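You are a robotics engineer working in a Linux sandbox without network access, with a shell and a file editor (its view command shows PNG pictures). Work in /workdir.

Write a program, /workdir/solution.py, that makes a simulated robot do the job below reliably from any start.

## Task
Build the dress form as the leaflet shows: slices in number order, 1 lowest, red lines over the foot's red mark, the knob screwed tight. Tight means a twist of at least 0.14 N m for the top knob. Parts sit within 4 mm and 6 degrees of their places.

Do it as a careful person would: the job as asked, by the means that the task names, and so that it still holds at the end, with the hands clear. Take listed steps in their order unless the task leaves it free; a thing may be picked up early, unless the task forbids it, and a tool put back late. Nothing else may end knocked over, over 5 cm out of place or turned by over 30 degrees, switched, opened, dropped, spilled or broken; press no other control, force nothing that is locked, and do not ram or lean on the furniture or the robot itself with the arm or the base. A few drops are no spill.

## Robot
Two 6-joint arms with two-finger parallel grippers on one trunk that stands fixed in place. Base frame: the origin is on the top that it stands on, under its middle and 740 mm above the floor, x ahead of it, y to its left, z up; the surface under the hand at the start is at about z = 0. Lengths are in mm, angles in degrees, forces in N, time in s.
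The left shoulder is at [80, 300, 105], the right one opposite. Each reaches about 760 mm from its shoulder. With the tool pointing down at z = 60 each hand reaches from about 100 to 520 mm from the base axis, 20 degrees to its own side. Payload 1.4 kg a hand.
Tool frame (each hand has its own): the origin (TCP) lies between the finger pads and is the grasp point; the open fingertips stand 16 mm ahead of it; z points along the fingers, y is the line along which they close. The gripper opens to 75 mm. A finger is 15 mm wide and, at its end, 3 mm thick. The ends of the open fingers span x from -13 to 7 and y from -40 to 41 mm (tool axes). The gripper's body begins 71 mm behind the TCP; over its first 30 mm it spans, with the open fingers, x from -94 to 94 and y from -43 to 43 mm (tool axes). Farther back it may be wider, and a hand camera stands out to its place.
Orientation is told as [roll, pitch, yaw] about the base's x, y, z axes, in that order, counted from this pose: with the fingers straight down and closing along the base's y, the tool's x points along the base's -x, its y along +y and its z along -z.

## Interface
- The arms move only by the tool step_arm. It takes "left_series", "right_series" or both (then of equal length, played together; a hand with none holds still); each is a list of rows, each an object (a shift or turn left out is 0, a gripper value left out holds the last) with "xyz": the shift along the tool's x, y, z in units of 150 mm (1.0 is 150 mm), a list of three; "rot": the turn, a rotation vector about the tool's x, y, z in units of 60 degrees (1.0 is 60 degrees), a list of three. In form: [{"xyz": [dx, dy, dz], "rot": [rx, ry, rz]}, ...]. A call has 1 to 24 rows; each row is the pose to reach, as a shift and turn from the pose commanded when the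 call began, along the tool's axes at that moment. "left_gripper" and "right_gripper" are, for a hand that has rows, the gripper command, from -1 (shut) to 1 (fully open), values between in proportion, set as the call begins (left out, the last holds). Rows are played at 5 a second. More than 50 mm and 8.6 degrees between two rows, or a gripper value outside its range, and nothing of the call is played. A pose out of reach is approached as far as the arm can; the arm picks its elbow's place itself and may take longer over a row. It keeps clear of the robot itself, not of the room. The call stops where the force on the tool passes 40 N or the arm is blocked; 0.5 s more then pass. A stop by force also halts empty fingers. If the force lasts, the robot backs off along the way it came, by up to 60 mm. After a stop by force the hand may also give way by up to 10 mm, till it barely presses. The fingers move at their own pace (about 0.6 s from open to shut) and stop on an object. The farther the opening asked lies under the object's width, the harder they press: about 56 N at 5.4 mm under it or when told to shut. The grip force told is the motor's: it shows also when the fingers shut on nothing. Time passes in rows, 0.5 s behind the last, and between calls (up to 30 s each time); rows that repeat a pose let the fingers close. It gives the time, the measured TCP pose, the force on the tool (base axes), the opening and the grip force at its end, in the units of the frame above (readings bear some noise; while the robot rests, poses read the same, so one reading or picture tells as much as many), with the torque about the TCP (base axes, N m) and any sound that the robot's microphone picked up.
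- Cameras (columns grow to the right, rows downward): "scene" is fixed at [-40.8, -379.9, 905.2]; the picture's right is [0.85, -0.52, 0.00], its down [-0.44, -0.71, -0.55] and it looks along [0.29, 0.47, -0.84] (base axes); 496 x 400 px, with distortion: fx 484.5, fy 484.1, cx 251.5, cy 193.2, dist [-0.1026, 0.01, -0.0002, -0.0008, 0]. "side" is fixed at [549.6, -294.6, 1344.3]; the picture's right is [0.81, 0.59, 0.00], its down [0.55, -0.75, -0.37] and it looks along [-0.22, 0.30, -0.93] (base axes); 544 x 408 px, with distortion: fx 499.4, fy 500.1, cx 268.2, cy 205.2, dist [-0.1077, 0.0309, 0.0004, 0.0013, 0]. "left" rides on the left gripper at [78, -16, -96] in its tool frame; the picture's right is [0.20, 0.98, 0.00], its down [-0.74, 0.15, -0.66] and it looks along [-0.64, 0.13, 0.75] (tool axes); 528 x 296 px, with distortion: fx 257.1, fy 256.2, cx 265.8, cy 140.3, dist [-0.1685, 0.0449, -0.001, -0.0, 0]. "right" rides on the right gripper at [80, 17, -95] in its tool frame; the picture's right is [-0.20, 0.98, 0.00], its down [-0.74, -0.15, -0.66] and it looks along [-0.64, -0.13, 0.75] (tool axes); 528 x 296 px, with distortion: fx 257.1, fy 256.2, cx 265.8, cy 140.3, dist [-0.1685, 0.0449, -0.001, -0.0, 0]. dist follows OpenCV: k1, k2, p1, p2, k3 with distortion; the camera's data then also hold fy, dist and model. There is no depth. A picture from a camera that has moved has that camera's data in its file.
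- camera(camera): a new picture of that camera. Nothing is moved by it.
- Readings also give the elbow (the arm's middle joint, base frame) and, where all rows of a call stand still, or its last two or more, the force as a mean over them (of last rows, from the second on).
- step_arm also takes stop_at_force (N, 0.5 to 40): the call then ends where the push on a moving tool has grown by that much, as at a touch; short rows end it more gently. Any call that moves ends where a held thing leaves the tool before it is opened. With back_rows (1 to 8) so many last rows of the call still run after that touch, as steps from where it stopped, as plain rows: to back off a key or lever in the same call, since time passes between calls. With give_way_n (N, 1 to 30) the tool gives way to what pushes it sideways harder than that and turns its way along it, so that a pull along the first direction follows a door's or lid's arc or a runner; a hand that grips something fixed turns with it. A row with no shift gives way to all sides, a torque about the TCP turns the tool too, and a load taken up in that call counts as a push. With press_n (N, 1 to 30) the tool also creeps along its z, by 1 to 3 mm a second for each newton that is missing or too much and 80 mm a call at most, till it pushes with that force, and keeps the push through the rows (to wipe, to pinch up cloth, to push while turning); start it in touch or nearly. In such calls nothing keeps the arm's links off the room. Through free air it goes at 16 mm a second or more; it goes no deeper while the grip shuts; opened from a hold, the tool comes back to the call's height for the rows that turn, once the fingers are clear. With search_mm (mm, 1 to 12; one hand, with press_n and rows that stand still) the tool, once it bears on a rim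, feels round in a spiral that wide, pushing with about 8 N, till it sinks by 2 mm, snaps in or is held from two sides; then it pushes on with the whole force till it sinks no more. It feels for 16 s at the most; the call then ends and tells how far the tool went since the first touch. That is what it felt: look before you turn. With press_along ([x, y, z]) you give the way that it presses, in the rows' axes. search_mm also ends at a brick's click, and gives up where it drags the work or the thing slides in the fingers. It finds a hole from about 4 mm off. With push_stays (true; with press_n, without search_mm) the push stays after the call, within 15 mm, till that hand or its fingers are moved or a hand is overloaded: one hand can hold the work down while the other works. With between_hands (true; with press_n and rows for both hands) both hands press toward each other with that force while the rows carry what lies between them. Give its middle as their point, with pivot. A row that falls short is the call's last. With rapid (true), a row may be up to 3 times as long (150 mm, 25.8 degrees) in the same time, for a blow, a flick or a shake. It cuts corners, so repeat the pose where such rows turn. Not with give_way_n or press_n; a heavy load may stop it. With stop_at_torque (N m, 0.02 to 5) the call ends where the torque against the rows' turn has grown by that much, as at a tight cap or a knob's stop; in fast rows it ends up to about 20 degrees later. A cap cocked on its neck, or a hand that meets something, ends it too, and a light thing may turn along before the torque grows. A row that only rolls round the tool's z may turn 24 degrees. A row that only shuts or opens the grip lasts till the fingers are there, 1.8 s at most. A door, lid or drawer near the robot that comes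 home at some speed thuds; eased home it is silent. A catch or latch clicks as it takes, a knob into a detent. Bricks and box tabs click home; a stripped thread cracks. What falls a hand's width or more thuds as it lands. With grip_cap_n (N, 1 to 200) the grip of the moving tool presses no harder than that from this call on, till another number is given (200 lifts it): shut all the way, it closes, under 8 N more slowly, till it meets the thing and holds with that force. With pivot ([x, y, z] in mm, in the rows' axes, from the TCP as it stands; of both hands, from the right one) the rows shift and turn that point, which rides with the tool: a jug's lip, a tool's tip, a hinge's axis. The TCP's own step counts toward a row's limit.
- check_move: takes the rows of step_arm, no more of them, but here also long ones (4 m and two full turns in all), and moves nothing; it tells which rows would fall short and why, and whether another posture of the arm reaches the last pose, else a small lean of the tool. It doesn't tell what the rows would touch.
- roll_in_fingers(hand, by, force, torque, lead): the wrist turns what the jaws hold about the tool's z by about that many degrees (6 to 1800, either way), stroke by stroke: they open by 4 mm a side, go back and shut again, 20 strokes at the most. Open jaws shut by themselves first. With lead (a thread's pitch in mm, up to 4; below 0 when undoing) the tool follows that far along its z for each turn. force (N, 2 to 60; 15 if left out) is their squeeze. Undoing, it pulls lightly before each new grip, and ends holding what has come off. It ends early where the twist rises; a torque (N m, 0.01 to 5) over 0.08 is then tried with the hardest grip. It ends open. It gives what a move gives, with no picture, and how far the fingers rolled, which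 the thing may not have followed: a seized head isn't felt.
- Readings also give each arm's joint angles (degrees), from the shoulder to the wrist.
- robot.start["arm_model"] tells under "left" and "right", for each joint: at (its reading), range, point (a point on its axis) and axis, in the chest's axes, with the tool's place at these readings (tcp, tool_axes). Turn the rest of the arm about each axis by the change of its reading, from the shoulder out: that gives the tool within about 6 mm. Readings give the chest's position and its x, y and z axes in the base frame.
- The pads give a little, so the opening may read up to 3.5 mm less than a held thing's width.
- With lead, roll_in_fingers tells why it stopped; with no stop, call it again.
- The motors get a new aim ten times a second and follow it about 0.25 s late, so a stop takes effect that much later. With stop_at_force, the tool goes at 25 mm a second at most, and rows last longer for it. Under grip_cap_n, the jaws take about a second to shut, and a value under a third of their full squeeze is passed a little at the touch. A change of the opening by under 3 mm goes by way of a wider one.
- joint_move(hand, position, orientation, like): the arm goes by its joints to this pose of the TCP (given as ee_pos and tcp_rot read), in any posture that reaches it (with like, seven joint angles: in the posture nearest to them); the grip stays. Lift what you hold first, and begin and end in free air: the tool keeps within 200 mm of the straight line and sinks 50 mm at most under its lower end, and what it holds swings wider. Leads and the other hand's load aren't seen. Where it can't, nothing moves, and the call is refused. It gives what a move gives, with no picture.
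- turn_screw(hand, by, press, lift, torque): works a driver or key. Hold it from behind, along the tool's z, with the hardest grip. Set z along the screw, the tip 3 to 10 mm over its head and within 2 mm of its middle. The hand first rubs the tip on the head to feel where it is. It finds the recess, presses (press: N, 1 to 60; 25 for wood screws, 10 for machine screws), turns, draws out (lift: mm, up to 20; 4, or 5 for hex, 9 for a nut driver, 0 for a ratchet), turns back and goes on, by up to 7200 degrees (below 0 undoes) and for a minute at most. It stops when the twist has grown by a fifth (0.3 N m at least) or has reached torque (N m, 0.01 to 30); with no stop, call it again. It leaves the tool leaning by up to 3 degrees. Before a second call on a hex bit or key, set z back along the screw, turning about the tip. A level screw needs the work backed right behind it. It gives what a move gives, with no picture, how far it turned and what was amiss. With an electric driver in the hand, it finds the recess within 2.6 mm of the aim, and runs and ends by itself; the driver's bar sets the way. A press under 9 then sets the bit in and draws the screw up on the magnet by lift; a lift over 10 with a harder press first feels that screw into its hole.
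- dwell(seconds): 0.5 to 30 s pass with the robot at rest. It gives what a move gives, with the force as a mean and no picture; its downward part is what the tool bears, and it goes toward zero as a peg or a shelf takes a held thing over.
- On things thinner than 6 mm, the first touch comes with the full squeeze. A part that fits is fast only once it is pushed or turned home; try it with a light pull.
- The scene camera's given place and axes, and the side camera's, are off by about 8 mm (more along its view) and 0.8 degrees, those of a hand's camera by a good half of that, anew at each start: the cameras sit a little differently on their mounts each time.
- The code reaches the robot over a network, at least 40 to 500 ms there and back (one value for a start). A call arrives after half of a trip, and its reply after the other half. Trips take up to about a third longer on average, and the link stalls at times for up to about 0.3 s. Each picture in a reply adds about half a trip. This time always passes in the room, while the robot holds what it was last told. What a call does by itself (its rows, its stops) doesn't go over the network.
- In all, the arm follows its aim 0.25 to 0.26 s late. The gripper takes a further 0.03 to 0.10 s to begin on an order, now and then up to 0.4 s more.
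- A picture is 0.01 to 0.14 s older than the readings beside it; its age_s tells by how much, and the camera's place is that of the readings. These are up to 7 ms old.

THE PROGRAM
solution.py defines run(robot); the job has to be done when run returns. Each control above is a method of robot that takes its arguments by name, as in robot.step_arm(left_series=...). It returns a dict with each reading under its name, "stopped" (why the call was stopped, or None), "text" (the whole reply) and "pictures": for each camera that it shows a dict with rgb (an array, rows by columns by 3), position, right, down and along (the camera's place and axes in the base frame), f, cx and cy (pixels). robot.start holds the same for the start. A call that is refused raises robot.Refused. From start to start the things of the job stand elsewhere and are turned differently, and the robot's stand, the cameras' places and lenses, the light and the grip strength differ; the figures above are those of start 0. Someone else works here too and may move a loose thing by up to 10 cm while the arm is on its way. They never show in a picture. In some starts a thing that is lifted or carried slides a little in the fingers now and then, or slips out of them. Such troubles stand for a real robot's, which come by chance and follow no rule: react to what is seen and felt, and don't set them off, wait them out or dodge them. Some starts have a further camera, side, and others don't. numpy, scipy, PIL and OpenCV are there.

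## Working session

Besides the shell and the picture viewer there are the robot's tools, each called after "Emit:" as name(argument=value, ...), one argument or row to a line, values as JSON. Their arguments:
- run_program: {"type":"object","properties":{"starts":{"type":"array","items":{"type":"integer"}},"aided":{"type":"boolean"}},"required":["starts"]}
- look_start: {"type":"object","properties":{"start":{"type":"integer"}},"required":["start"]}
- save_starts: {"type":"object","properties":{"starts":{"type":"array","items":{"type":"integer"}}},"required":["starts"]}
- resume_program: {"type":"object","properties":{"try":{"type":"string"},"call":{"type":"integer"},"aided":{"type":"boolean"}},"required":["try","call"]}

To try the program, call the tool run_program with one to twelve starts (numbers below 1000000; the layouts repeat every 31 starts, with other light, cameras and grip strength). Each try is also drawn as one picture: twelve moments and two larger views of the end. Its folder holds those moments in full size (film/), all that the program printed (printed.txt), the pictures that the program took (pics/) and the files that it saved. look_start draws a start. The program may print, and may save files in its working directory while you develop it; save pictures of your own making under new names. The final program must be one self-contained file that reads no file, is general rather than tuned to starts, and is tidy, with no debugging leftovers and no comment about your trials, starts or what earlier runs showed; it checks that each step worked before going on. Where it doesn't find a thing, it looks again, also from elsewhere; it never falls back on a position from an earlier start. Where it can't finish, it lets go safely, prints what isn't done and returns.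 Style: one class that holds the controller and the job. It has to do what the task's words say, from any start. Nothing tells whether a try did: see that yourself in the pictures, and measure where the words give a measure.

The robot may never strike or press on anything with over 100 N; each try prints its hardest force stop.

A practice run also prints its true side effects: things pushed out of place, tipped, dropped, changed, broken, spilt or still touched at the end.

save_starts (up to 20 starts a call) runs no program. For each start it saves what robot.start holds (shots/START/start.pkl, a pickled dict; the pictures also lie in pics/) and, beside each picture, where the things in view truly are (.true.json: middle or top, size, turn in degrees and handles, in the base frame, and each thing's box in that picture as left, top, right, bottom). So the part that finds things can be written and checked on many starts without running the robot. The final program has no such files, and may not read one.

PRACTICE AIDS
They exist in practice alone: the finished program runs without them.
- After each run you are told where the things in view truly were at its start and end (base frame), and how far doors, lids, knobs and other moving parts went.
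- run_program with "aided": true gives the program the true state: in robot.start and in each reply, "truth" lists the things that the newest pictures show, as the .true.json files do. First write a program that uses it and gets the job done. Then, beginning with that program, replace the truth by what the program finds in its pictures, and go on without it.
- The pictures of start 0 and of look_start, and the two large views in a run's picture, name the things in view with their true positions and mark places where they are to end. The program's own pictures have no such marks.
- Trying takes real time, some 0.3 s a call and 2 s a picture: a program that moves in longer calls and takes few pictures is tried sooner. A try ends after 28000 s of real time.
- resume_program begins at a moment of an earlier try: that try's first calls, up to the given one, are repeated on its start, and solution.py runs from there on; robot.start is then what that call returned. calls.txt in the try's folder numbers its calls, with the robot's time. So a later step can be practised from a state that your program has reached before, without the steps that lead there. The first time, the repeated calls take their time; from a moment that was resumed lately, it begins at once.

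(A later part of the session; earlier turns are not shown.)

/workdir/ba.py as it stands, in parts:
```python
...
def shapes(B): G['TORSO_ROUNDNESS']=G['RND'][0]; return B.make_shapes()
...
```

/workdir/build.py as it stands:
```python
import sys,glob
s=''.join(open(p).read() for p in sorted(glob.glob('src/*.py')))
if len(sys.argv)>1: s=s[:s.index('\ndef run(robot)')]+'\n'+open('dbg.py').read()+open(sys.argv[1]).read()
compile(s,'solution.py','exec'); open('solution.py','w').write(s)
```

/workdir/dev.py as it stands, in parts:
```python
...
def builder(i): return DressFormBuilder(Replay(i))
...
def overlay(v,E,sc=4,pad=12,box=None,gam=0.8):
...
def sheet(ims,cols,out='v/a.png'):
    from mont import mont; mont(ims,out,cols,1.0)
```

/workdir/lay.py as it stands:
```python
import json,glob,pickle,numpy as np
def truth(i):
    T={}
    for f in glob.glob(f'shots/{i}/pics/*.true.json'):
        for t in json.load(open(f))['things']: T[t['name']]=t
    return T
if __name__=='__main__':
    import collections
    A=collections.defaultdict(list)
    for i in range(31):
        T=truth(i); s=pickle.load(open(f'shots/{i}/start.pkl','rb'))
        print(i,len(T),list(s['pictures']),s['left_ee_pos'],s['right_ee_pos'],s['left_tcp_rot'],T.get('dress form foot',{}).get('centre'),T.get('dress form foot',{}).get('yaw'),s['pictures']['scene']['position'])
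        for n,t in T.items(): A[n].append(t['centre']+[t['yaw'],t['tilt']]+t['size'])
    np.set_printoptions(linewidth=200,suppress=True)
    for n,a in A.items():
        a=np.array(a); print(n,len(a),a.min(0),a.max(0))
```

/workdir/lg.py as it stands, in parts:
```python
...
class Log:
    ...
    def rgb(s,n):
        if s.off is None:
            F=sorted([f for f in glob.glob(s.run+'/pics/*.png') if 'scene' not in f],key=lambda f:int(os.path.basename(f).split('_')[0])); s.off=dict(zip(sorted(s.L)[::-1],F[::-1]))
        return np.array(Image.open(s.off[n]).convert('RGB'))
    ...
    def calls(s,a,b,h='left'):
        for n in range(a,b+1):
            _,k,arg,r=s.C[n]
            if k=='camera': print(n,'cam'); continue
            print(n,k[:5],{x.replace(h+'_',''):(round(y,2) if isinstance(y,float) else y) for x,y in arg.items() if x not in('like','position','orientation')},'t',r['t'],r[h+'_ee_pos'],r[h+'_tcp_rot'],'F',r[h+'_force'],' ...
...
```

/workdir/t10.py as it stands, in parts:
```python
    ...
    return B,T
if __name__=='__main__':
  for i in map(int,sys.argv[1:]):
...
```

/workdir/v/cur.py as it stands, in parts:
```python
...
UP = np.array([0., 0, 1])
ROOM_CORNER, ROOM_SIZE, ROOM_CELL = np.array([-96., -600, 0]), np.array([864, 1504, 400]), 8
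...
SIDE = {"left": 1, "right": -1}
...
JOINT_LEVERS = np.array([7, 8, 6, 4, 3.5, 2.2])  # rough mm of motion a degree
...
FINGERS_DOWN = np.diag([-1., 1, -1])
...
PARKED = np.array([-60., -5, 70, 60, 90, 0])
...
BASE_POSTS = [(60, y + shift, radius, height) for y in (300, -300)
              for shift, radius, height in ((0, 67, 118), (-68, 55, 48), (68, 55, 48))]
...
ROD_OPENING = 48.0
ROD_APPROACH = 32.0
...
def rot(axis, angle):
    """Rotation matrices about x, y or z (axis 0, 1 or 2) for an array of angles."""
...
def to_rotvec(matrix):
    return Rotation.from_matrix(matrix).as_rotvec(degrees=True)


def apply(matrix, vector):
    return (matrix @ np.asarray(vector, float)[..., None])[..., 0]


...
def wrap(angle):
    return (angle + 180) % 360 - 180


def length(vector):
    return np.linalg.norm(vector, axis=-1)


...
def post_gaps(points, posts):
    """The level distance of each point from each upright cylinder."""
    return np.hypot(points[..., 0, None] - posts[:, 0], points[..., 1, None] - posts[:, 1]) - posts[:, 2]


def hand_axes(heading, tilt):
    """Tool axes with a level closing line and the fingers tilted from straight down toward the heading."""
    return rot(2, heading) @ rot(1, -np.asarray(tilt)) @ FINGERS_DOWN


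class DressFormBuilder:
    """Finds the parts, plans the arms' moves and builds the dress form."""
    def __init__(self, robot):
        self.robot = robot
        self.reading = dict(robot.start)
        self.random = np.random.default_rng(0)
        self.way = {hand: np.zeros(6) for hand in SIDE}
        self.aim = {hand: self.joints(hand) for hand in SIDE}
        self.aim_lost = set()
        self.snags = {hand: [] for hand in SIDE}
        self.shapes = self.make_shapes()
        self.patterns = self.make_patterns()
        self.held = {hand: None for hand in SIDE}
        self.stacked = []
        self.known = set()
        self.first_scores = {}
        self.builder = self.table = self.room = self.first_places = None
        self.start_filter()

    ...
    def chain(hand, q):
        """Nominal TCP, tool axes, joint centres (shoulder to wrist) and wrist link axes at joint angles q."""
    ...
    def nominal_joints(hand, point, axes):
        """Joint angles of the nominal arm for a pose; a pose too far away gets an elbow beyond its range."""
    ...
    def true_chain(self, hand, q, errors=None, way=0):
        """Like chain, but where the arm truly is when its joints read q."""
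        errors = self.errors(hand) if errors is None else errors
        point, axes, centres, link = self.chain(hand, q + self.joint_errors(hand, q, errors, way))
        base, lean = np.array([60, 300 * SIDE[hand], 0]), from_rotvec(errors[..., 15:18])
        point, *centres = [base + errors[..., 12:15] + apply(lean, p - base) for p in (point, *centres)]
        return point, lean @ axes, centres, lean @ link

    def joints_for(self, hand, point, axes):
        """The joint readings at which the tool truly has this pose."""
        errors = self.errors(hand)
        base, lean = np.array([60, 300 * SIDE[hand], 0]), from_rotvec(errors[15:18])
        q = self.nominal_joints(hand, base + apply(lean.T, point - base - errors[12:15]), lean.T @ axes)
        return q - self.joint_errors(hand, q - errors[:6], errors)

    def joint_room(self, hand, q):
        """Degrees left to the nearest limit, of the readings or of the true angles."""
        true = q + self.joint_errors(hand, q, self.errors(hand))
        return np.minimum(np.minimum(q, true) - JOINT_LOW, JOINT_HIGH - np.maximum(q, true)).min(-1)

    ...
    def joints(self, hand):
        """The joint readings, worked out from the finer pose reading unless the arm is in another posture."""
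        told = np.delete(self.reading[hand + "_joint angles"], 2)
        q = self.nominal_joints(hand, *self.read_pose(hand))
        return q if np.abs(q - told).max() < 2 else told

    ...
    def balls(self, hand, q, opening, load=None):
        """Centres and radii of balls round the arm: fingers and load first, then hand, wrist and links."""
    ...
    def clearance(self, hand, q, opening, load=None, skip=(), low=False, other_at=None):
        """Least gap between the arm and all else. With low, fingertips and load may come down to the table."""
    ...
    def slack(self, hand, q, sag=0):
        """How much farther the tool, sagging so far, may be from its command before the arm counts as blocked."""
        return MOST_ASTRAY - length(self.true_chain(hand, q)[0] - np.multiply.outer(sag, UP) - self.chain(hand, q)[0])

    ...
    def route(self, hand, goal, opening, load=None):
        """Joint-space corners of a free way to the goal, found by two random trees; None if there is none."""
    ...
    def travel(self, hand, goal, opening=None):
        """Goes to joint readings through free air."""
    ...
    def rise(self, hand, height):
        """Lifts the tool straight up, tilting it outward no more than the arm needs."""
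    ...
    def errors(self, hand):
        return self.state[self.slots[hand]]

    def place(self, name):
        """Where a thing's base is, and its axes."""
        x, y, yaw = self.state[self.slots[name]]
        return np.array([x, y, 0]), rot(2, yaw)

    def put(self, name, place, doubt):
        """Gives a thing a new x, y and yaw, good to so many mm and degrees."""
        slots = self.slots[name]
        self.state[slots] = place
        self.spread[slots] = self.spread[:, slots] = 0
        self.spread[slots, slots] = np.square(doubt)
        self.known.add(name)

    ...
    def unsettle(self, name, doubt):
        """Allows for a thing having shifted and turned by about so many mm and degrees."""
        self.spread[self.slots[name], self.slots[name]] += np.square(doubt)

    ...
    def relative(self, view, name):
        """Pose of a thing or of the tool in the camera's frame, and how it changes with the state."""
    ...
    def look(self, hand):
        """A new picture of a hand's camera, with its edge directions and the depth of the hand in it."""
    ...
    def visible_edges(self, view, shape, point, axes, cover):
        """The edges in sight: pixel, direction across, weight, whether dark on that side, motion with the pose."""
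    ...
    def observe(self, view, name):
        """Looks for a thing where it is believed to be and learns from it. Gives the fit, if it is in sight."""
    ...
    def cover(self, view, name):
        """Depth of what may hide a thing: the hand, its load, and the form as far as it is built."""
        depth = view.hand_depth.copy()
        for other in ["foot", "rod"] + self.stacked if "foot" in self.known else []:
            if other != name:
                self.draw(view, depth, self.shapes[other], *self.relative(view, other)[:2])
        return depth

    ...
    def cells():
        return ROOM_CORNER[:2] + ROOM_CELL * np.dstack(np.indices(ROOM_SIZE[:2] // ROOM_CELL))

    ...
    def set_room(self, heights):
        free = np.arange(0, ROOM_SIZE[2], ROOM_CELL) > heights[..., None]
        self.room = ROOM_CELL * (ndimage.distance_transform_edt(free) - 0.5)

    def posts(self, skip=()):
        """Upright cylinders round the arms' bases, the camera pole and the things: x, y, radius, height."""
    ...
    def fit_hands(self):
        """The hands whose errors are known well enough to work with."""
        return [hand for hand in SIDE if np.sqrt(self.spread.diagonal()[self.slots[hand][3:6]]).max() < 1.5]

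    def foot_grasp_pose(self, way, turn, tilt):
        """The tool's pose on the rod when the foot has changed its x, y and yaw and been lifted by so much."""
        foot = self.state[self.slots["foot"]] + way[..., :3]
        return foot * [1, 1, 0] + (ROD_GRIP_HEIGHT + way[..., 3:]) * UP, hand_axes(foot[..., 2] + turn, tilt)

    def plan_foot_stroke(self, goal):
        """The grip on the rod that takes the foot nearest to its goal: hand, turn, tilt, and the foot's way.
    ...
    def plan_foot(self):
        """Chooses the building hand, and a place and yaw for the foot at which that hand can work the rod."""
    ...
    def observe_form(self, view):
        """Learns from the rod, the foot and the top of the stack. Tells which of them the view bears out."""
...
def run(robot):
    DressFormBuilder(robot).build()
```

```bash
cd /workdir; cat mock.py; cat dev.py | head -60; ls runs/036_start105/pics | tr '\n' ' '; cat runs/036_start105/pics/$(ls runs/036_start105/pics | grep json | sed -n 8p); head -12 runs/036_start105/calls.txt; head -30 runs/037_start105/detail.txt | cut -c1-200
```

```text
"kinematic stand-in for dry runs"
import pickle,numpy as np
from kin import *
class Mock:
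    class Refused(Exception): pass
    def __init__(s,i):
        s.start=pickle.load(open(f'shots/{i}/start.pkl','rb')); s.st={k:v for k,v in s.start.items() if k.startswith(('left_','right_'))}; s.t=0; s.n=0
        from lay import truth
        s.start['truth']=list(truth(i).values())
    def rep(s,**k): return dict(s.st,t=s.t,stopped=None,text='',pictures={},truth=s.start['truth'],**k)
    def step_arm(s,**k):
        s.n+=1; ex={}
        for h in SG:
            if h+'_series' not in k: continue
            rows=k[h+'_series']; assert 1<=len(rows)<=24
            p0=np.array(s.st[h+'_ee_pos']);R=Rot.from_euler('xyz',s.st[h+'_tcp_rot'],degrees=True).as_matrix()@R0; lp,lR=p0,R
            for r in rows:
                p=p0+R@np.array(r['xyz'])*150; RR=R@Rot.from_rotvec(np.array(r['rot'])*60,degrees=True).as_matrix()
                f=3 if k.get('rapid') else 1; assert np.linalg.norm(p-lp)<50*f and Rot.from_matrix(lR.T@RR).magnitude()<np.radians(8.6*f),'row too long'
                if margin(ik(h,p,RR))<0: ex={'out of reach':1}; print('MOCK out of reach',h,p.round(),ik(h,p,RR)); break
                lp,lR=p,RR
            s.t+=0.5+len(rows)/5
            s.st[h+'_ee_pos']=list(lp); s.st[h+'_tcp_rot']=list(Rot.from_matrix(lR@R0).as_euler('xyz',degrees=True))
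            if h+'_gripper' in k: s.st[h+'_grip_width']=(k[h+'_gripper']+1)*37.5
        return s.rep(**ex)
    def dwell(s,**k): return s.rep()
    def camera(s,camera): return dict(stopped=None,text='',pictures={camera:s.start['pictures'][camera]},truth=s.start['truth'])
    def joint_move(s,hand,position,orientation,**k):
        s.st[hand+'_ee_pos']=position; s.st[hand+'_tcp_rot']=orientation; return s.rep()
"offline harness: replays logged pictures through the real class"
import os; os.environ["OMP_NUM_THREADS"]=os.environ["OPENBLAS_NUM_THREADS"]="1"
import glob,pickle,numpy as np,cv2,time,sys
from lay import truth
np.set_printoptions(precision=2,suppress=True,linewidth=200)
open("v/cur.py","w").write("".join(open(p).read() for p in sorted(glob.glob("src/*.py")))); exec(compile(open("v/cur.py").read(),"v/cur.py","exec")); cv2.setNumThreads(1)
NM={'dress form foot':'foot','turned stem':'stem','hem plate':'hem plate','pale neck':'neck','brass collar':'collar','top knob':'knob'}
NM.update({f'number {w} slice':f'slice {i+1}' for i,w in enumerate('one two three four five six seven eight nine'.split())})
def tplaces(i,T=None):
    out={}
    for n,t in (T or truth(i%31)).items():
        if n not in NM: continue
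        n=NM[n]; off=0
        if n in SLICES: k=SLICES.index(n); z=TORSO[2*k:2*k+3]; off=(z[:,1].max()-z[:,2].max())/2
        out[n]=np.r_[np.array(t['centre'][:2])+(rot(2,t['yaw'])@[0,off,0])[:2],t['yaw']]
    return out
class Replay:
    def __init__(s,i): s.start=pickle.load(open(f'shots/{i}/start.pkl','rb'))
    def camera(s,camera): return {'pictures':{camera:s.pic}}
def builder(i): return DressFormBuilder(Replay(i))
def views(B,run,tags=None):
    V=[]
    for tag,e in pickle.load(open(run+'/log.pkl','rb')):
        if not e.get('pictures') or (tags and not tag.startswith(tags)): continue
        h=list(e['pictures'])[0]
        if h not in SIDE: continue
        B.robot.pic=e['pictures'][h]; B.reading[h+'_grip_width']=e[h+'_grip_width']; B.way[h]=e['way'][h] if 'way' in e else np.zeros(6)
        v=B.look(h); v.tag=tag; V.append(v)
    return V
def overlay(v,E,sc=4,pad=12,box=None,gam=0.8):
    P=np.vstack([e.pixels for e in E]); lo=np.maximum(P.min(0)-pad,0).astype(int); hi=(P.max(0)+pad).astype(int)
    if box is not None: lo,hi=np.array(box[:2]),np.array(box[2:])
    im=v.picture['rgb'][lo[1]:hi[1],lo[0]:hi[0],::-1]
    if sc>20: sc=sc/max(im.shape[:2])
    im=cv2.resize(im,None,fx=sc,fy=sc,interpolation=cv2.INTER_CUBIC); im=(255*(im/255.)**gam).astype(np.uint8)
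    for e in E:
        for p,a,m in zip(e.pixels,e.across,e.marked):
            c=(p-lo+0.5)*sc-0.5; cv2.circle(im,tuple(np.round(c*8).astype(int)),7,(255,255,0) if m else (0,255,0),-1,cv2.LINE_AA,3)
    return im
def sheet(ims,cols,out='v/a.png'):
    from mont import mont; mont(ims,out,cols,1.0)
000_left.json 000_left.png 000_right.json 000_right.png 000_scene.json 000_scene.png 000_side.json 000_side.png 007_right.json 007_right.png 010_right.json 010_right.png 012_right.json 012_right.png 014_right.json 014_right.png 016_right.json 016_right.png 019_right.json 019_right.png 023_right.json 023_right.png 026_right.json 026_right.png 028_right.json 028_right.png 030_right.json 030_right.png 033_right.json 033_right.png 035_right.json 035_right.png 041_left.json 041_left.png 043_left.json 043_left.png 045_left.json 045_left.png 047_left.json 047_left.png 050_left.json 050_left.png 052_left.json 052_left.png 056_left.json 056_left.png 059_left.json 059_left.png 061_left.json 061_left.png 063_left.json 063_left.png 066_left.json 066_left.png 068_left.json 068_left.png 074_right.json 074_right.png 076_right.json 076_right.png 083_right.json 083_right.png 085_right.json 085_right.png 092_right.json 092_right.png 094_right.json 094_right.png 100_right.json 100_right.png 102_right.json 102_right.png 108_right.json 108_right.png 110_right.json 110_right.png 116_right.json 116_right.png 118_right.json 118_right.png {"position": [399.3, -317.4, 464.1], "right": [0.7722, -0.6173, 0.1502], "down": [-0.5823, -0.7823, -0.2209], "along": [0.2539, 0.0831, -0.9637], "f": 257.1, "cx": 265.8, "cy": 140.3, "fy": 256.2, "dist": [-0.1685, 0.0449, -0.001, -0.0, 0], "model": "radial", "age_s": 0.02}1 5.8 s step_arm
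2 9.7 s step_arm
3 12.3 s step_arm
4 16.5 s step_arm
5 16.6 s camera
6 18.1 s step_arm
7 18.2 s camera
8 19.9 s step_arm
9 19.9 s camera
10 21.6 s step_arm
11 21.6 s camera
12 23.1 s step_arm
55 find foot True [117.3 151.4 197.8] 0.6239003313457155
55 find collar True [447.2 -52.8  -0.6] 0.6592378243872365
55 find knob True [271.4 219.7  -0.7] 0.8163027523385517
55 find neck True [253.9 278.3  -0.4] 0.7576862518989205
55 find stem True [349.4 250.2  -0.2] 0.5294843282553175
55 find hem plate True [484.9 493.9   0.2] 0.5495244668372572
55 ===== set_foot
59    see foot sc 0.85 ag 0.83 sh 0.84 [-4.5  2.4 -0.5] 
59    see rod sc 0.73 ag 0.62 sh 0.19 [ 0.5 -0.1 -0.1] 
61    see foot sc 0.82 ag 0.86 sh 0.86 [-4.6  0.8 -1.3] 
61    see rod sc 0.66 ag 0.60 sh 0.21 [ 0.  -0.1 -0.5] 
61 move foot [117.5 151.4 197.8] left 90 46 0.0 [ 38.5 -43.4 -30.    0. ]
65    see foot None
65    see rod sc 0.66 ag 0.73 sh 0.45 [ 2.4 -0.5 -0.5] 
67    settle 1 1.0
74    see foot sc 0.77 ag 0.85 sh 0.83 [-3.1 -4.4 -8.2] 
74    see rod sc 0.75 ag 0.68 sh 0.58 [-1.6 -0.3 -1.3] 
77    see foot sc 0.80 ag 0.89 sh 0.83 [-1.  -1.5 -1.8] 
77    see rod sc 0.90 ag 0.89 sh 0.58 [-0.8 -0.1 -0.1] 
80    see foot sc 0.78 ag 0.85 sh 0.88 [-0.1 -1.1  0.2] 
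80    see rod sc 0.76 ag 0.67 sh 0.58 [ 0.4  0.1 -0.6] 
83    see foot sc 0.80 ag 0.90 sh 0.86 [-0.9 -0.  -0.7] 
83    see rod sc 0.82 ag 0.76 sh 0.58 [-1.  -0.2 -0.5] 
83 move foot [147.4 122.4 169.8] left 180 46 -18.0 [  0.    0.  -53.6   0. ]
85    see foot None
85    see rod sc 0.84 ag 0.82 sh 0.47 [-0.9  2.  -0.6] 
87    settle 1 0.5
93    see foot sc 0.80 ag 0.86 sh 0.85 [ 0.6 -2.2 -2.4] 
93    see rod sc 0.81 ag 0.79 sh 0.58 [ 0.7  0.5 -0.5] 
96    see foot sc 0.81 ag 0.90 sh 0.85 [-1.1 -0.6 -1.1] 
```

```bash
cd /workdir && sed -n 55,243p runs/036_start104/calls.txt | awk '{printf "%s:%s:%s ", $1,$2,substr($4,1,3)}'; echo; grep -v "see \|settle" runs/037_start104/detail.txt | head -30 | cut -c1-200
```

```text
55:95.8:cam 56:129.5:ste 57:129.7:cam 58:132.4:ste 59:132.7:cam 60:134.9:ste 61:135.1:cam 62:136.8:ste 63:138.0:ste 64:139.2:ste 65:140.3:ste 66:141.4:ste 67:143.4:ste 68:147.7:ste 69:149.4:ste 70:151.3:ste 71:153.3:ste 72:153.6:cam 73:156.3:ste 74:156.5:cam 75:161.4:ste 76:161.7:cam 77:164.6:ste 78:164.8:cam 79:167.5:ste 80:167.7:cam 81:169.5:ste 82:171.4:ste 83:173.6:ste 84:175.3:ste 85:177.3:ste 86:179.7:ste 87:180.0:cam 88:182.7:ste 89:183.0:cam 90:188.0:ste 91:188.4:cam 92:191.2:ste 93:191.4:cam 94:195.9:ste 95:196.1:cam 96:200.4:ste 97:205.4:ste 98:205.6:cam 99:207.1:ste 100:207.4:cam 101:209.1:ste 102:209.3:cam 103:211.4:ste 104:211.7:cam 105:213.4:ste 106:213.7:cam 107:216.4:ste 108:216.6:cam 109:222.3:ste 110:225.2:ste 111:225.6:cam 112:227.3:ste 113:227.6:cam 114:230.0:ste 115:230.2:cam 116:231.7:ste 117:232.0:cam 118:234.1:ste 119:234.3:cam 120:235.8:ste 121:236.1:cam 122:241.8:ste 123:243.3:ste 124:248.2:ste 125:248.5:cam 126:250.2:ste 127:250.5:cam 128:252.6:ste 129:252.8:cam 130:254.7:ste 131:254.9:cam 132:256.7:ste 133:256.9:cam 134:258.9:ste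 135:259.2:cam 136:265.0:ste 137:267.3:ste 138:267.6:cam 139:269.5:ste 140:269.8:cam 141:271.5:ste 142:271.8:cam 143:273.5:ste 144:273.7:cam 145:276.2:ste 146:276.5:cam 147:278.4:ste 148:278.7:cam 149:286.0:ste 150:286.2:cam 151:292.1:ste 152:292.4:cam 153:293.9:ste 154:294.1:cam 155:295.9:ste 156:296.1:cam 157:308.8:ste 158:310.1:ste 159:311.3:ste 160:312.7:ste 161:313.7:ste 162:315.1:ste 163:321.4:ste 164:322.4:joi 165:322.6:cam 166:324.6:ste 167:324.9:cam 168:326.9:ste 169:333.2:ste 170:334.2:joi 171:334.5:cam 172:336.4:ste 173:336.7:cam 174:338.4:ste 175:344.2:ste 176:345.2:joi 177:345.5:cam 178:350.6:ste 179:355.4:ste 180:355.6:cam 181:357.2:ste 182:357.4:cam 183:359.5:ste 184:359.8:cam 185:361.3:ste 186:361.5:cam 187:363.8:ste 188:364.0:cam 189:366.1:ste 190:366.4:cam 191:372.1:ste 192:375.0:ste 193:375.2:cam 194:377.2:ste 195:377.5:cam 196:379.3:ste 197:379.6:cam 198:381.1:ste 199:381.3:cam 200:383.6:ste 201:383.9:cam 202:385.6:ste 203:385.8:cam 204:391.5:ste 205:393.5:ste 206:398.3:ste 207:398.6:cam 208:400.1:ste 209:400.4:cam 210:402.3:ste 211:402.5:cam 212:404.2:ste 213:404.5:cam 214:406.8:ste 215:407.1:cam 216:408.8:ste 217:409.1:cam 218:414.8:ste 219:417.2:ste 220:417.5:cam 221:419.8:ste 222:420.1:cam 223:422.2:ste 224:422.4:cam 225:424.2:ste 226:424.4:cam 227:426.9:ste 228:427.2:cam 229:428.9:ste 230:429.1:cam 231:440.4:ste 232:441.7:ste 233:441.9:cam 234:443.4:ste 235:443.7:cam 236:445.2:ste 237:445.4:cam 238:446.9:ste 239:447.1:cam 240:461.5:ste 241:463.1:ste 242:463.4:cam 243:469.7:ste 
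55 find foot True [318.3  26.1 274. ] 0.5383597955615246
55 find collar True [429.2 -47.4   0.1] 0.6634346952869778
55 find knob True [283.7 -66.4  -0.4] 0.8582787763404816
55 find neck True [ 305.6 -143.2    0.8] 0.7120247765235744
55 find stem True [228.9 329.2   0.1] 0.5044093155656078
55 find hem plate True [462.6 249.8   0.1] 0.4519502714446716
55 ===== set_foot
59 move foot [318.   26.5 274. ] left 90 38 -18.0 [ -0.  -0. -98.   0.]
77 move foot [317.4  26.7 177.8] left 180 38 0.0 [  0.  -0. -30.   0.]
93 ===== stem
93 pick left stem 80 32.0 [229.7 329.    0.2]
148 find stem True [321.4 289.2   0.4] 0.5044093155656078
156 find stem True [319.4 289.    0.4] 0.5044093155656078
156 pick left stem 10 32.0 [319.4 289.    0.4]
164    load sc 0.69 ag 0.73 moved [0.5 0.8 0.2] [ 0.3 -0.9  0.2] tilt 0.6 true 0 w 29.4
166    load sc 0.67 ag 0.70 moved [ 0.1 -0.   0. ] [0.3 0.2 0.2] tilt 0.2 true 1 w 29.4
172    lower 238 (0, 0, 0) True [-0.   1.8 -2. ]
173    lower 223 (0, 0, 0) True [0.6 0.3 0.5]
174    lower 165 (0, 0, 0) True [0.3 0.4 0.7]
178 ===== hem plate
178 pick left hem plate 350 32.0 [462.8 249.3   0.1]
190    load sc 0.76 ag 0.86 moved [0.7 0.  0.3] [ 0.3 -0.2 -0.4] tilt 0.4 true 1 w 50.4
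192    load sc 0.71 ag 0.72 moved [-0.7  0.   1. ] [ 0.1 -0.5  0.1] tilt 0.7 true 0 w 50.4
198    lower 238 (0, 0, 0) True [ 0.2  0.1 -2.4]
199    lower 223 (0, 0, 0) True [-0.3  0.1  0.7]
200    lower 165 (0, 0, 0) True [-0.5  0.3 -0. ]
204 ===== slice 1
204 pick right slice 1 0 10.0 [ 487.8 -215.1   56.3]
213    load sc 0.63 ag 0.83 moved [-0.   0.1 -0.7] [-0.8 -0.5 -0.1] tilt 1.1 true 0 w 55.2
213 put right [ 364. -228.  124.]
```

Emit:
save_starts(
  starts=[100,103,104,105],
)

```text
shots/100: start.pkl, pics/000_scene.true.json, pics/000_right.true.json, pics/000_left.true.json, pics/000_side.true.json
shots/103: start.pkl, pics/000_scene.true.json, pics/000_right.true.json, pics/000_left.true.json, pics/000_side.true.json
shots/104: start.pkl, pics/000_scene.true.json, pics/000_right.true.json, pics/000_left.true.json, pics/000_side.true.json
shots/105: start.pkl, pics/000_scene.true.json, pics/000_right.true.json, pics/000_left.true.json, pics/000_side.true.json
```

```bash
cd /workdir && cat > rp.py <<'E'
"rebuilds the filter of a plain run from its saved pictures"
from dev import *
from PIL import Image
import json
class Rp:
    def __init__(s,run):
        s.run='runs/'+run; i=int(run.split('start')[1]); s.B=B=builder(i)
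        s.F=sorted([f for f in glob.glob(s.run+'/pics/*.png') if not os.path.basename(f).startswith('000')],key=lambda f:int(os.path.basename(f).split('_')[0]))
        s.N=[int(l.split()[0]) for l in open(s.run+'/calls.txt') if 'camera' in l]; assert len(s.N)==len(s.F),(len(s.N),len(s.F))
        s.P=dict(zip(s.N,s.F))
    def rgb(s,n): return np.array(Image.open(s.P[n]).convert('RGB'))
    def at(s,h,q):
        B=s.B; p,a=B.chain(h,q)[:2]; B.reading[h+'_ee_pos']=list(p); B.reading[h+'_tcp_rot']=list(Rotation.from_matrix(a@FINGERS_DOWN).as_euler('xyz',degrees=True)); B.reading[h+'_joint angles']=list(np.insert(q,2,0)); B.aim[h]=q.copy()
    def view(s,n,opening=0):
        f=s.P[n]; h='left' if 'left' in f else 'right'; B=s.B
        B.robot.pic=dict(json.load(open(f[:-3]+'json')),rgb=s.rgb(n)); B.reading[h+'_grip_width']=opening
        q0=B.joints(h); q=B.look(h).q; B.way[h]=np.clip((q-q0)/.12,-1,1); s.at(h,q); return B.look(h)
    def explore(s):
        B=s.B; B.rise=lambda *a:0; B.survey=lambda:[s.view(n) for n in s.N[:24]]; B.explore(); del B.rise,B.survey; s.at('right',PARKED.copy())
    def save(s): pickle.dump({k:v for k,v in s.B.__dict__.items() if k not in('robot','shapes','patterns')},open('v/rp_%s.pkl'%os.path.basename(s.run),'wb'))
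    def load(s): s.B.__dict__.update(pickle.load(open('v/rp_%s.pkl'%os.path.basename(s.run),'rb'))); return s.B
    def show(s,ns,cols=3,sc=1.0,gam=.7):
        sheet([cv2.putText(cv2.resize((255*(s.rgb(n)[...,::-1]/255.)**gam).astype(np.uint8),None,fx=sc,fy=sc),str(n),(4,16),0,.6,(0,255,255),2) for n in ns],cols)
if __name__=='__main__':
    R=Rp(sys.argv[1]); R.explore(); R.save(); B=R.B
    for h in SIDE: print(h,B.errors(h)[:18])
    print(B.known,B.fit_hands())
E
```

```text
(no output)
```

```bash
cd /workdir && (time python3 rp.py 036_start105 & time python3 rp.py 036_start104; wait) 2>&1 | grep -v "^$\|user\|sys"
cat > t50.py <<'E'
from rp import *
R=Rp('036_start105'); B=R.load()
for n in R.N[24:26]: B.observe_form(R.view(n,0))
R.at('right',PARKED.copy()); R.at('left',PARKED.copy())
for k in range(3):
    B.builder,goal=B.plan_foot(); hand,turn,tilt,way=B.plan_foot_stroke(goal)
    p,a=B.foot_grasp_pose(way[0],turn,tilt); q=B.joints_for(hand,p-ROD_APPROACH*a[:,2],a)
    print(B.builder,goal,hand,turn,tilt,way[0],way[-1],'q',q,'gap',B.clearance(hand,q,ROD_OPENING),B.clearance(hand,PARKED,ROD_OPENING))
    t=time.time(); print(B.route(hand,q,ROD_OPENING),time.time()-t)
E
python3 t50.py
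```

```text
left [ 0.21  0.43  0.2   1.42  0.27 -4.15  6.16 -1.18  8.89  0.13  0.07 -0.95  6.68 -2.01 -2.71 -0.28 -1.34 -0.  ]
right [ 0.25  0.13  0.36  7.44 -1.67 -1.25 -2.29  1.13 -1.81 -0.01  0.14  0.04 32.82 -3.98 -7.48  0.37 -0.05  0.  ]
{'slice 7', 'slice 8', 'slice 3', 'neck', 'hem plate', 'slice 9', 'knob', 'slice 5', 'collar', 'slice 6', 'foot', 'slice 1', 'slice 4', 'slice 2', 'stem'} ['left', 'right']
real	0m52.138s
left [-0.35  0.26  0.42  2.17 -0.38  0.22  1.65 -3.85 -5.88 -0.36 -0.07 -0.32 11.27  0.08 -0.33 -0.35 -0.7   0.  ]
right [-0.38  0.45  0.25 -0.81 -1.43 -2.68  5.57  3.33 -8.33  0.1  -0.61 -0.11 -2.53 -0.64  3.82 -0.1  -0.71 -0.  ]
{'slice 4', 'slice 7', 'foot', 'slice 5', 'stem', 'slice 2', 'slice 8', 'knob', 'neck', 'slice 9', 'collar', 'hem plate', 'slice 1', 'slice 3', 'slice 6'} ['left', 'right']
real	0m54.652s
left [ 172.    52.  -230.7] left 90 38 [ 0. -0.  0.  0.] [ 55.25 -99.26 -40.     0.  ] q [ 63.38 -44.27 106.62  78.38  83.48  -1.95] gap 14.628493683608145 69.01261758502365
None 20.811047077178955
left [ 164.     52.   -232.25] left 90 38 [ 0. -0.  0.  0.] [ 47.25 -99.26 -40.     0.  ] q [ 63.38 -44.27 106.62  78.38  83.48  -1.95] gap 14.628493683608145 69.01261758502365
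None 20.749635934829712
left [ 164.     52.   -232.25] left 90 38 [ 0. -0.  0.  0.] [ 47.25 -99.26 -40.     0.  ] q [ 63.38 -44.27 106.62  78.38  83.48  -1.95] gap 14.628493683608145 69.01261758502365
None 19.143081426620483
```

```bash
cd /workdir && cat >> rp.py <<'E'
def parts(B,hand,q,opening,load=None,skip=()):
    c,r=B.balls(hand,q,opening,load); posts=B.posts(skip)
    tp=np.hypot(np.maximum(post_gaps(c,posts),0),np.maximum(c[...,None,2]-posts[:,3],0))-r[:,None]; tp[-9:,:len(BASE_POSTS)]=np.inf
    room=ndimage.map_coordinates(B.room,np.moveaxis((c-ROOM_CORNER)/ROOM_CELL,-1,0),order=1,mode='nearest')-r
    ts=(length(c[:-9,None]-c[None,-5:])-r[-5:]).min(-1)-r[:-9]-5
    w=B.chain(hand,q)[2][3]-[60,300*SIDE[hand],0]; out=apply(rot(2,SIDE[hand]*q[0]),w)[0]-40
    i,j=np.unravel_index(tp.argmin(),tp.shape)
    return 'table %.0f post %.0f(b%d,%s) room %.0f(b%d) self %.0f(b%d) out %.0f slack %.0f'%((c[:,2]-r).min(),tp.min(),i,posts[j].round(),room.min(),room.argmin(),ts.min(),ts.argmin(),out,8*B.slack(hand,q))
E
cat > t51.py <<'E'
from rp import *
R=Rp('036_start105'); B=R.load()
for n in R.N[24:26]: B.observe_form(R.view(n,0))
q=np.array([ 63.38,-44.27,106.62,78.38,83.48,-1.95]); h='left'
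R.at('right',PARKED.copy()); R.at('left',PARKED.copy())
for s in np.linspace(0,1,14): x=q+(PARKED-q)*s*.6; print(round(length((x-q)*JOINT_LEVERS)),parts(B,h,x,48))
p,a=B.true_chain(h,q)[:2]
for d in range(0,100,15): x=B.joints_for(h,p+d*UP,a); print(d,x,round(length((x-q)*JOINT_LEVERS)),parts(B,h,x,48))
R=Rp('036_start104'); R.show([n for n in R.N if n>=93 and n not in range(109,150) and n not in range(192,232)][:24],4,.6)
E
python3 t51.py
```

```text
0 table 98 post 15(b18,[117. 151.   7. 250.]) room 54(b56) self 37(b30) out 32 slack 373
44 table 99 post -4(b16,[117. 151.   7. 250.]) room 55(b56) self 42(b30) out 39 slack 376
88 table 100 post -0(b15,[117. 151.   7. 250.]) room 56(b56) self 47(b30) out 46 slack 378
131 table 101 post 19(b17,[117. 151.   7. 250.]) room 57(b56) self 52(b30) out 54 slack 381
175 table 102 post 41(b17,[117. 151.   7. 250.]) room 58(b56) self 57(b30) out 61 slack 383
219 table 103 post 62(b21,[117. 151.   7. 250.]) room 59(b56) self 63(b30) out 69 slack 385
263 table 104 post 82(b21,[117. 151.   7. 250.]) room 60(b56) self 68(b30) out 77 slack 386
306 table 105 post 100(b30,[117. 151.   7. 250.]) room 61(b56) self 74(b30) out 85 slack 387
350 table 106 post 104(b30,[117. 151.   7. 250.]) room 62(b56) self 79(b30) out 93 slack 388
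394 table 107 post 110(b56,[117. 151.   7. 250.]) room 63(b56) self 85(b30) out 102 slack 389
438 table 108 post 109(b56,[117. 151.   7. 250.]) room 64(b56) self 90(b30) out 110 slack 388
481 table 109 post 108(b56,[117. 151.   7. 250.]) room 65(b56) self 96(b30) out 119 slack 388
525 table 109 post 108(b56,[117. 151.   7. 250.]) room 65(b56) self 102(b30) out 127 slack 387
569 table 110 post 108(b56,[117. 151.   7. 250.]) room 66(b56) self 107(b30) out 136 slack 385
0 [ 63.38 -44.27 106.62  78.38  83.48  -1.95] 0 table 98 post 15(b18,[117. 151.   7. 250.]) room 54(b56) self 37(b30) out 32 slack 373
15 [ 63.16 -42.06 101.95  80.87  83.35  -2.13] 35 table 99 post 17(b16,[117. 151.   7. 250.]) room 55(b56) self 39(b30) out 32 slack 374
30 [ 62.94 -39.75  97.08  83.45  83.22  -2.3 ] 71 table 101 post 20(b14,[117. 151.   7. 250.]) room 57(b56) self 43(b30) out 32 slack 376
45 [ 62.73 -37.31  91.97  86.14  83.09  -2.47] 109 table 102 post 28(b13,[117. 151.   7. 250.]) room 58(b56) self 47(b30) out 32 slack 377
60 [ 62.52 -34.72  86.56  88.99  82.95  -2.65] 149 table 104 post 40(b13,[117. 151.   7. 250.]) room 60(b56) self 43(b30) out 32 slack 379
75 [ 62.3  -31.94  80.78  92.02  82.82  -2.82] 192 table 105 post 53(b13,[117. 151.   7. 250.]) room 61(b56) self 33(b30) out 32 slack 381
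90 [ 62.09 -28.93  74.53  95.28  82.7   -2.99] 238 table 107 post 67(b13,[117. 151.   7. 250.]) room 63(b56) self 23(b30) out 32 slack 382
```

View /workdir/v/a.png

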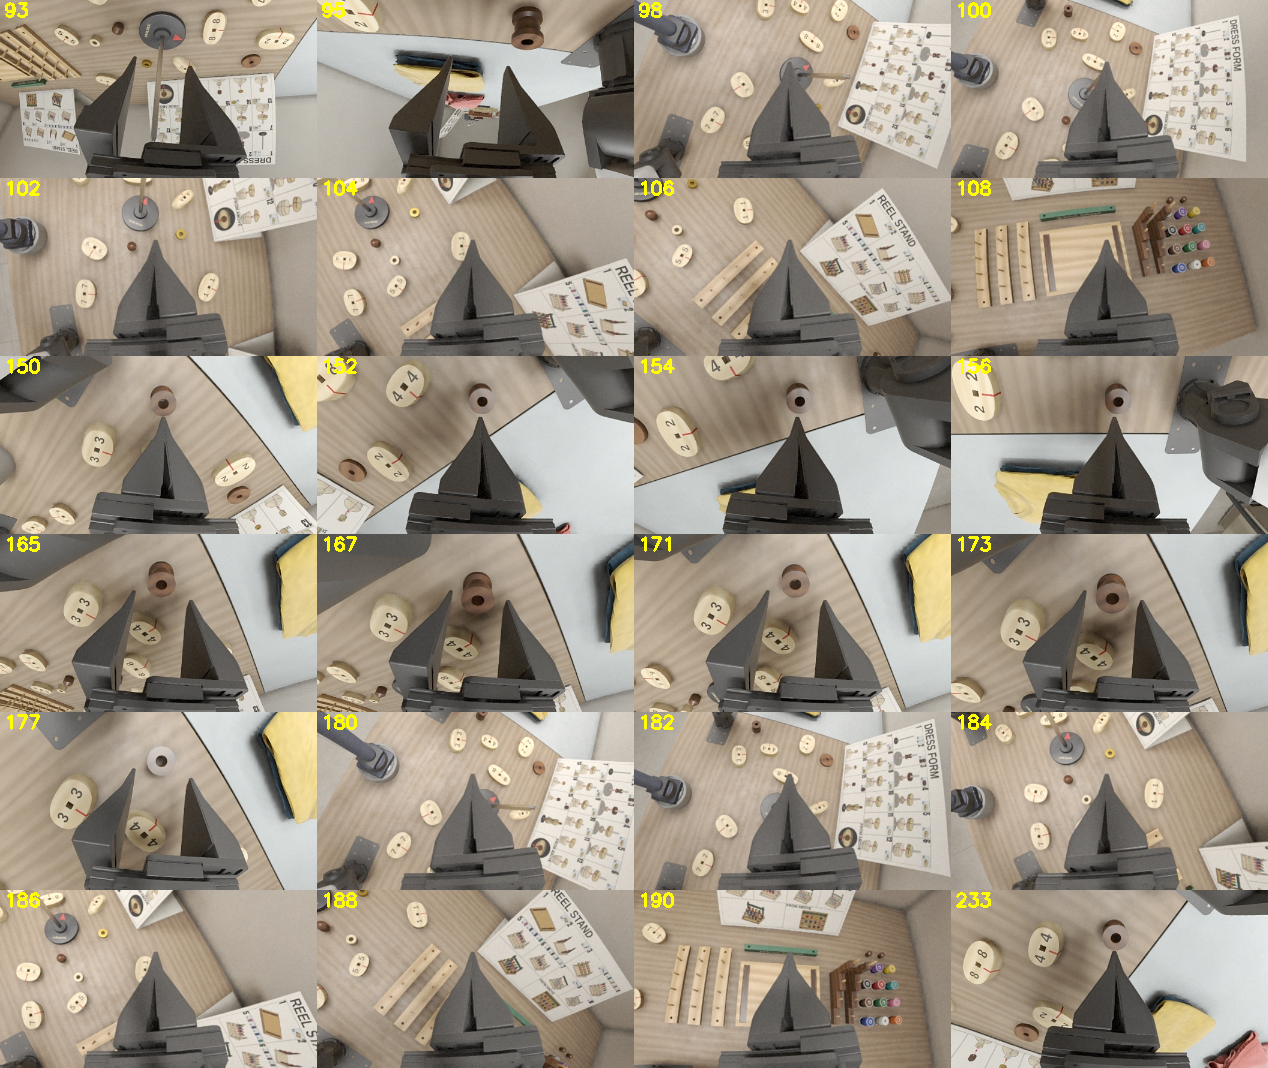

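```bash
cd /workdir && cat > t52.py <<'E'
from rp import *
R=Rp('036_start104'); B=R.load(); B.builder='left'
B.put('foot',[321,26,151],[3,3,5]); B.put('stem',[184,297,0],[3,3,3])
ims=[]
for n in [150,152,154,156,165,167,171,173,177,233,235,237,239,242]:
    v=R.view(n,0 if n<160 or 230<n<240 else 50); B.unsettle('stem',[1,1,1.5]); f=B.observe(v,'stem')
    print(n,v.q,f and (round(f.score,2),round(f.agreement,2),round(f.share,2),f.good),B.place('stem')[0],parts(B,'left',v.q,50,skip=['stem']))
    if n in(177,242,171):
        p,a,_=B.relative(v,'stem'); ims.append(overlay(v,[B.visible_edges(v,B.shapes['stem'],p,a,B.cover(v,'stem'))],400))
sheet(ims,3)
E
python3 t52.py
cat > d8.py <<'E'
def run(robot):
    B=DressFormBuilder(robot); out=[]; rng=np.random.default_rng(1)
    B.set_room(np.full(B.cells().shape[:2],-100.))
    for h in SIDE: B.rise(h,315)
    for h in SIDE: B.travel(h,PARKED)
    for h in SIDE:
        B.travel(h,np.array([0,0,75,76,90,0.]))
        n=0
        while n<350:
            b=rng.uniform(-100,100); r=rng.uniform(60,230); z=rng.choice([rng.uniform(10,80),rng.uniform(10,300)])
            p=np.array([60,300*SIDE[h],z])+rot(2,b)@[r,0,0]; a=hand_axes(b+rng.uniform(-125,125),rng.uniform(-35,60))
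            out_dir=rot(2,b)@[1,0,0]; P=p+np.linspace(170,0,18)[:,None]*out_dir
            q=B.nominal_joints(h,P,a); ok=B.joint_room(h,q)>1
            ok&=np.abs(wrap(-SIDE[h]*q[:,0]-b))<80
            k=len(ok) if ok.all() else np.argmin(ok)
            if k<8 or B.clearance(h,q[k-1],75,low=True)>40: continue
            path=np.vstack([np.linspace(B.aim[h],q[0],7)[1:-1],q[:k]])
            here,ha=B.chain(h,B.aim[h])[:2]; pts,ax=B.chain(h,path)[:2]
            rows=[{"xyz":(s/150).tolist(),"rot":(t/60).tolist()} for s,t in zip((pts-here)@ha,to_rotvec(ha.T@ax))]
            try: rep=robot.check_move(**{h+'_series':rows})
            except robot.Refused as e: rep={'text':'REF '+str(e)}
            out.append((h,path,rep['text'])); n+=1
            if n<4: print(rep['text'][:500])
        B.travel(h,PARKED)
    pickle.dump(out,open('probe.pkl','wb'))
E
python3 build.py d8.py
```

```text
150 [ 26.62 -21.26 130.01  77.51  96.4  -33.91] None [184. 297.   0.] table 82 post 25(b13,[ 60. 300.  67. 118.]) room 39(b14) self 20(b30) out 127 slack 408
152 [-13.31 -16.55 126.77  76.36  86.61  25.59] (np.float64(0.68), np.float64(0.86), np.float64(0.57), np.True_) [181.71 298.48   0.  ] table 81 post 41(b0,[ 60. 300.  67. 118.]) room 37(b1) self 41(b30) out 147 slack 431
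154 [-20.52 -19.81 128.68  76.48  85.25  38.1 ] (np.float64(0.67), np.float64(0.83), np.float64(0.58), np.True_) [181.91 298.21   0.  ] table 81 post 36(b8,[ 60. 300.  67. 118.]) room 37(b1) self 40(b10) out 135 slack 422
156 [-27.96 -24.49 131.3   76.77  83.43  50.76] (np.float64(0.67), np.float64(0.86), np.float64(0.59), np.True_) [182.14 298.15   0.  ] table 81 post 29(b8,[ 60. 300.  67. 118.]) room 37(b1) self 33(b10) out 118 slack 412
165 [ 13.27 -28.43 134.8   71.51  90.56 -33.52] (np.float64(0.73), np.float64(0.78), np.float64(0.66), np.True_) [182.54 299.18   0.  ] table 66 post 23(b21,[ 60. 300.  67. 118.]) room 23(b13) self 10(b30) out 109 slack 424
167 [ 12.75 -27.51 141.43  63.84  90.55 -34.06] (np.float64(0.71), np.float64(0.81), np.float64(0.69), np.True_) [182.14 299.01   0.  ] table 35 post 19(b23,[ 60. 300.  67. 118.]) room 0(b13) self -0(b30) out 109 slack 423
171 [ 19.45 -18.37 131.33  73.14  94.66 -27.08] (np.float64(0.7), np.float64(0.8), np.float64(0.6), np.True_) [182.04 299.13   0.  ] table 65 post 34(b13,[ 60. 300.  67. 118.]) room 25(b13) self 5(b30) out 138 slack 423
173 [ 18.63 -17.57 137.92  65.54  94.66 -28.39] (np.float64(0.66), np.float64(0.79), np.float64(0.63), np.True_) [181.61 299.1    0.  ] table 35 post 30(b23,[ 60. 300.  67. 118.]) room 2(b13) self -3(b30) out 134 slack 424
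177 [ 27.33   3.19 123.6   77.7   99.87 -18.38] None [181.61 299.1    0.  ] table 59 post 46(b13,[ 60. 300.  67. 118.]) room 30(b13) self 5(b30) out 196 slack 410
233 [ -5.08 -14.76 125.87  76.61  88.36  14.15] (np.float64(0.71), np.float64(0.89), np.float64(0.57), np.True_) [181.64 298.62   0.  ] table 80 post 46(b0,[ 60. 300.  67. 118.]) room 36(b1) self 16(b30) out 153 slack 441
235 [-13.25 -16.79 127.33  76.3   86.7   25.92] (np.float64(0.68), np.float64(0.84), np.float64(0.57), np.True_) [181.74 298.68   0.  ] table 79 post 39(b0,[ 60. 300.  67. 118.]) room 35(b1) self 41(b30) out 145 slack 432
237 [-20.75 -20.23 129.41  76.31  84.79  37.96] (np.float64(0.69), np.float64(0.88), np.float64(0.56), np.True_) [182.13 298.41   0.  ] table 79 post 34(b8,[ 60. 300.  67. 118.]) room 35(b1) self 38(b10) out 133 slack 423
239 [-28.12 -24.71 132.07  76.62  83.23  50.68] (np.float64(0.73), np.float64(0.88), np.float64(0.58), np.True_) [182.11 298.24   0.  ] table 79 post 26(b8,[ 60. 300.  67. 118.]) room 35(b1) self 31(b10) out 116 slack 413
242 [ 30.41 -11.2  129.76  74.6   99.22 -28.96] None [182.11 298.24   0.  ] table 64 post 36(b13,[ 60. 300.  67. 118.]) room 26(b13) self 14(b30) out 156 slack 410
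```

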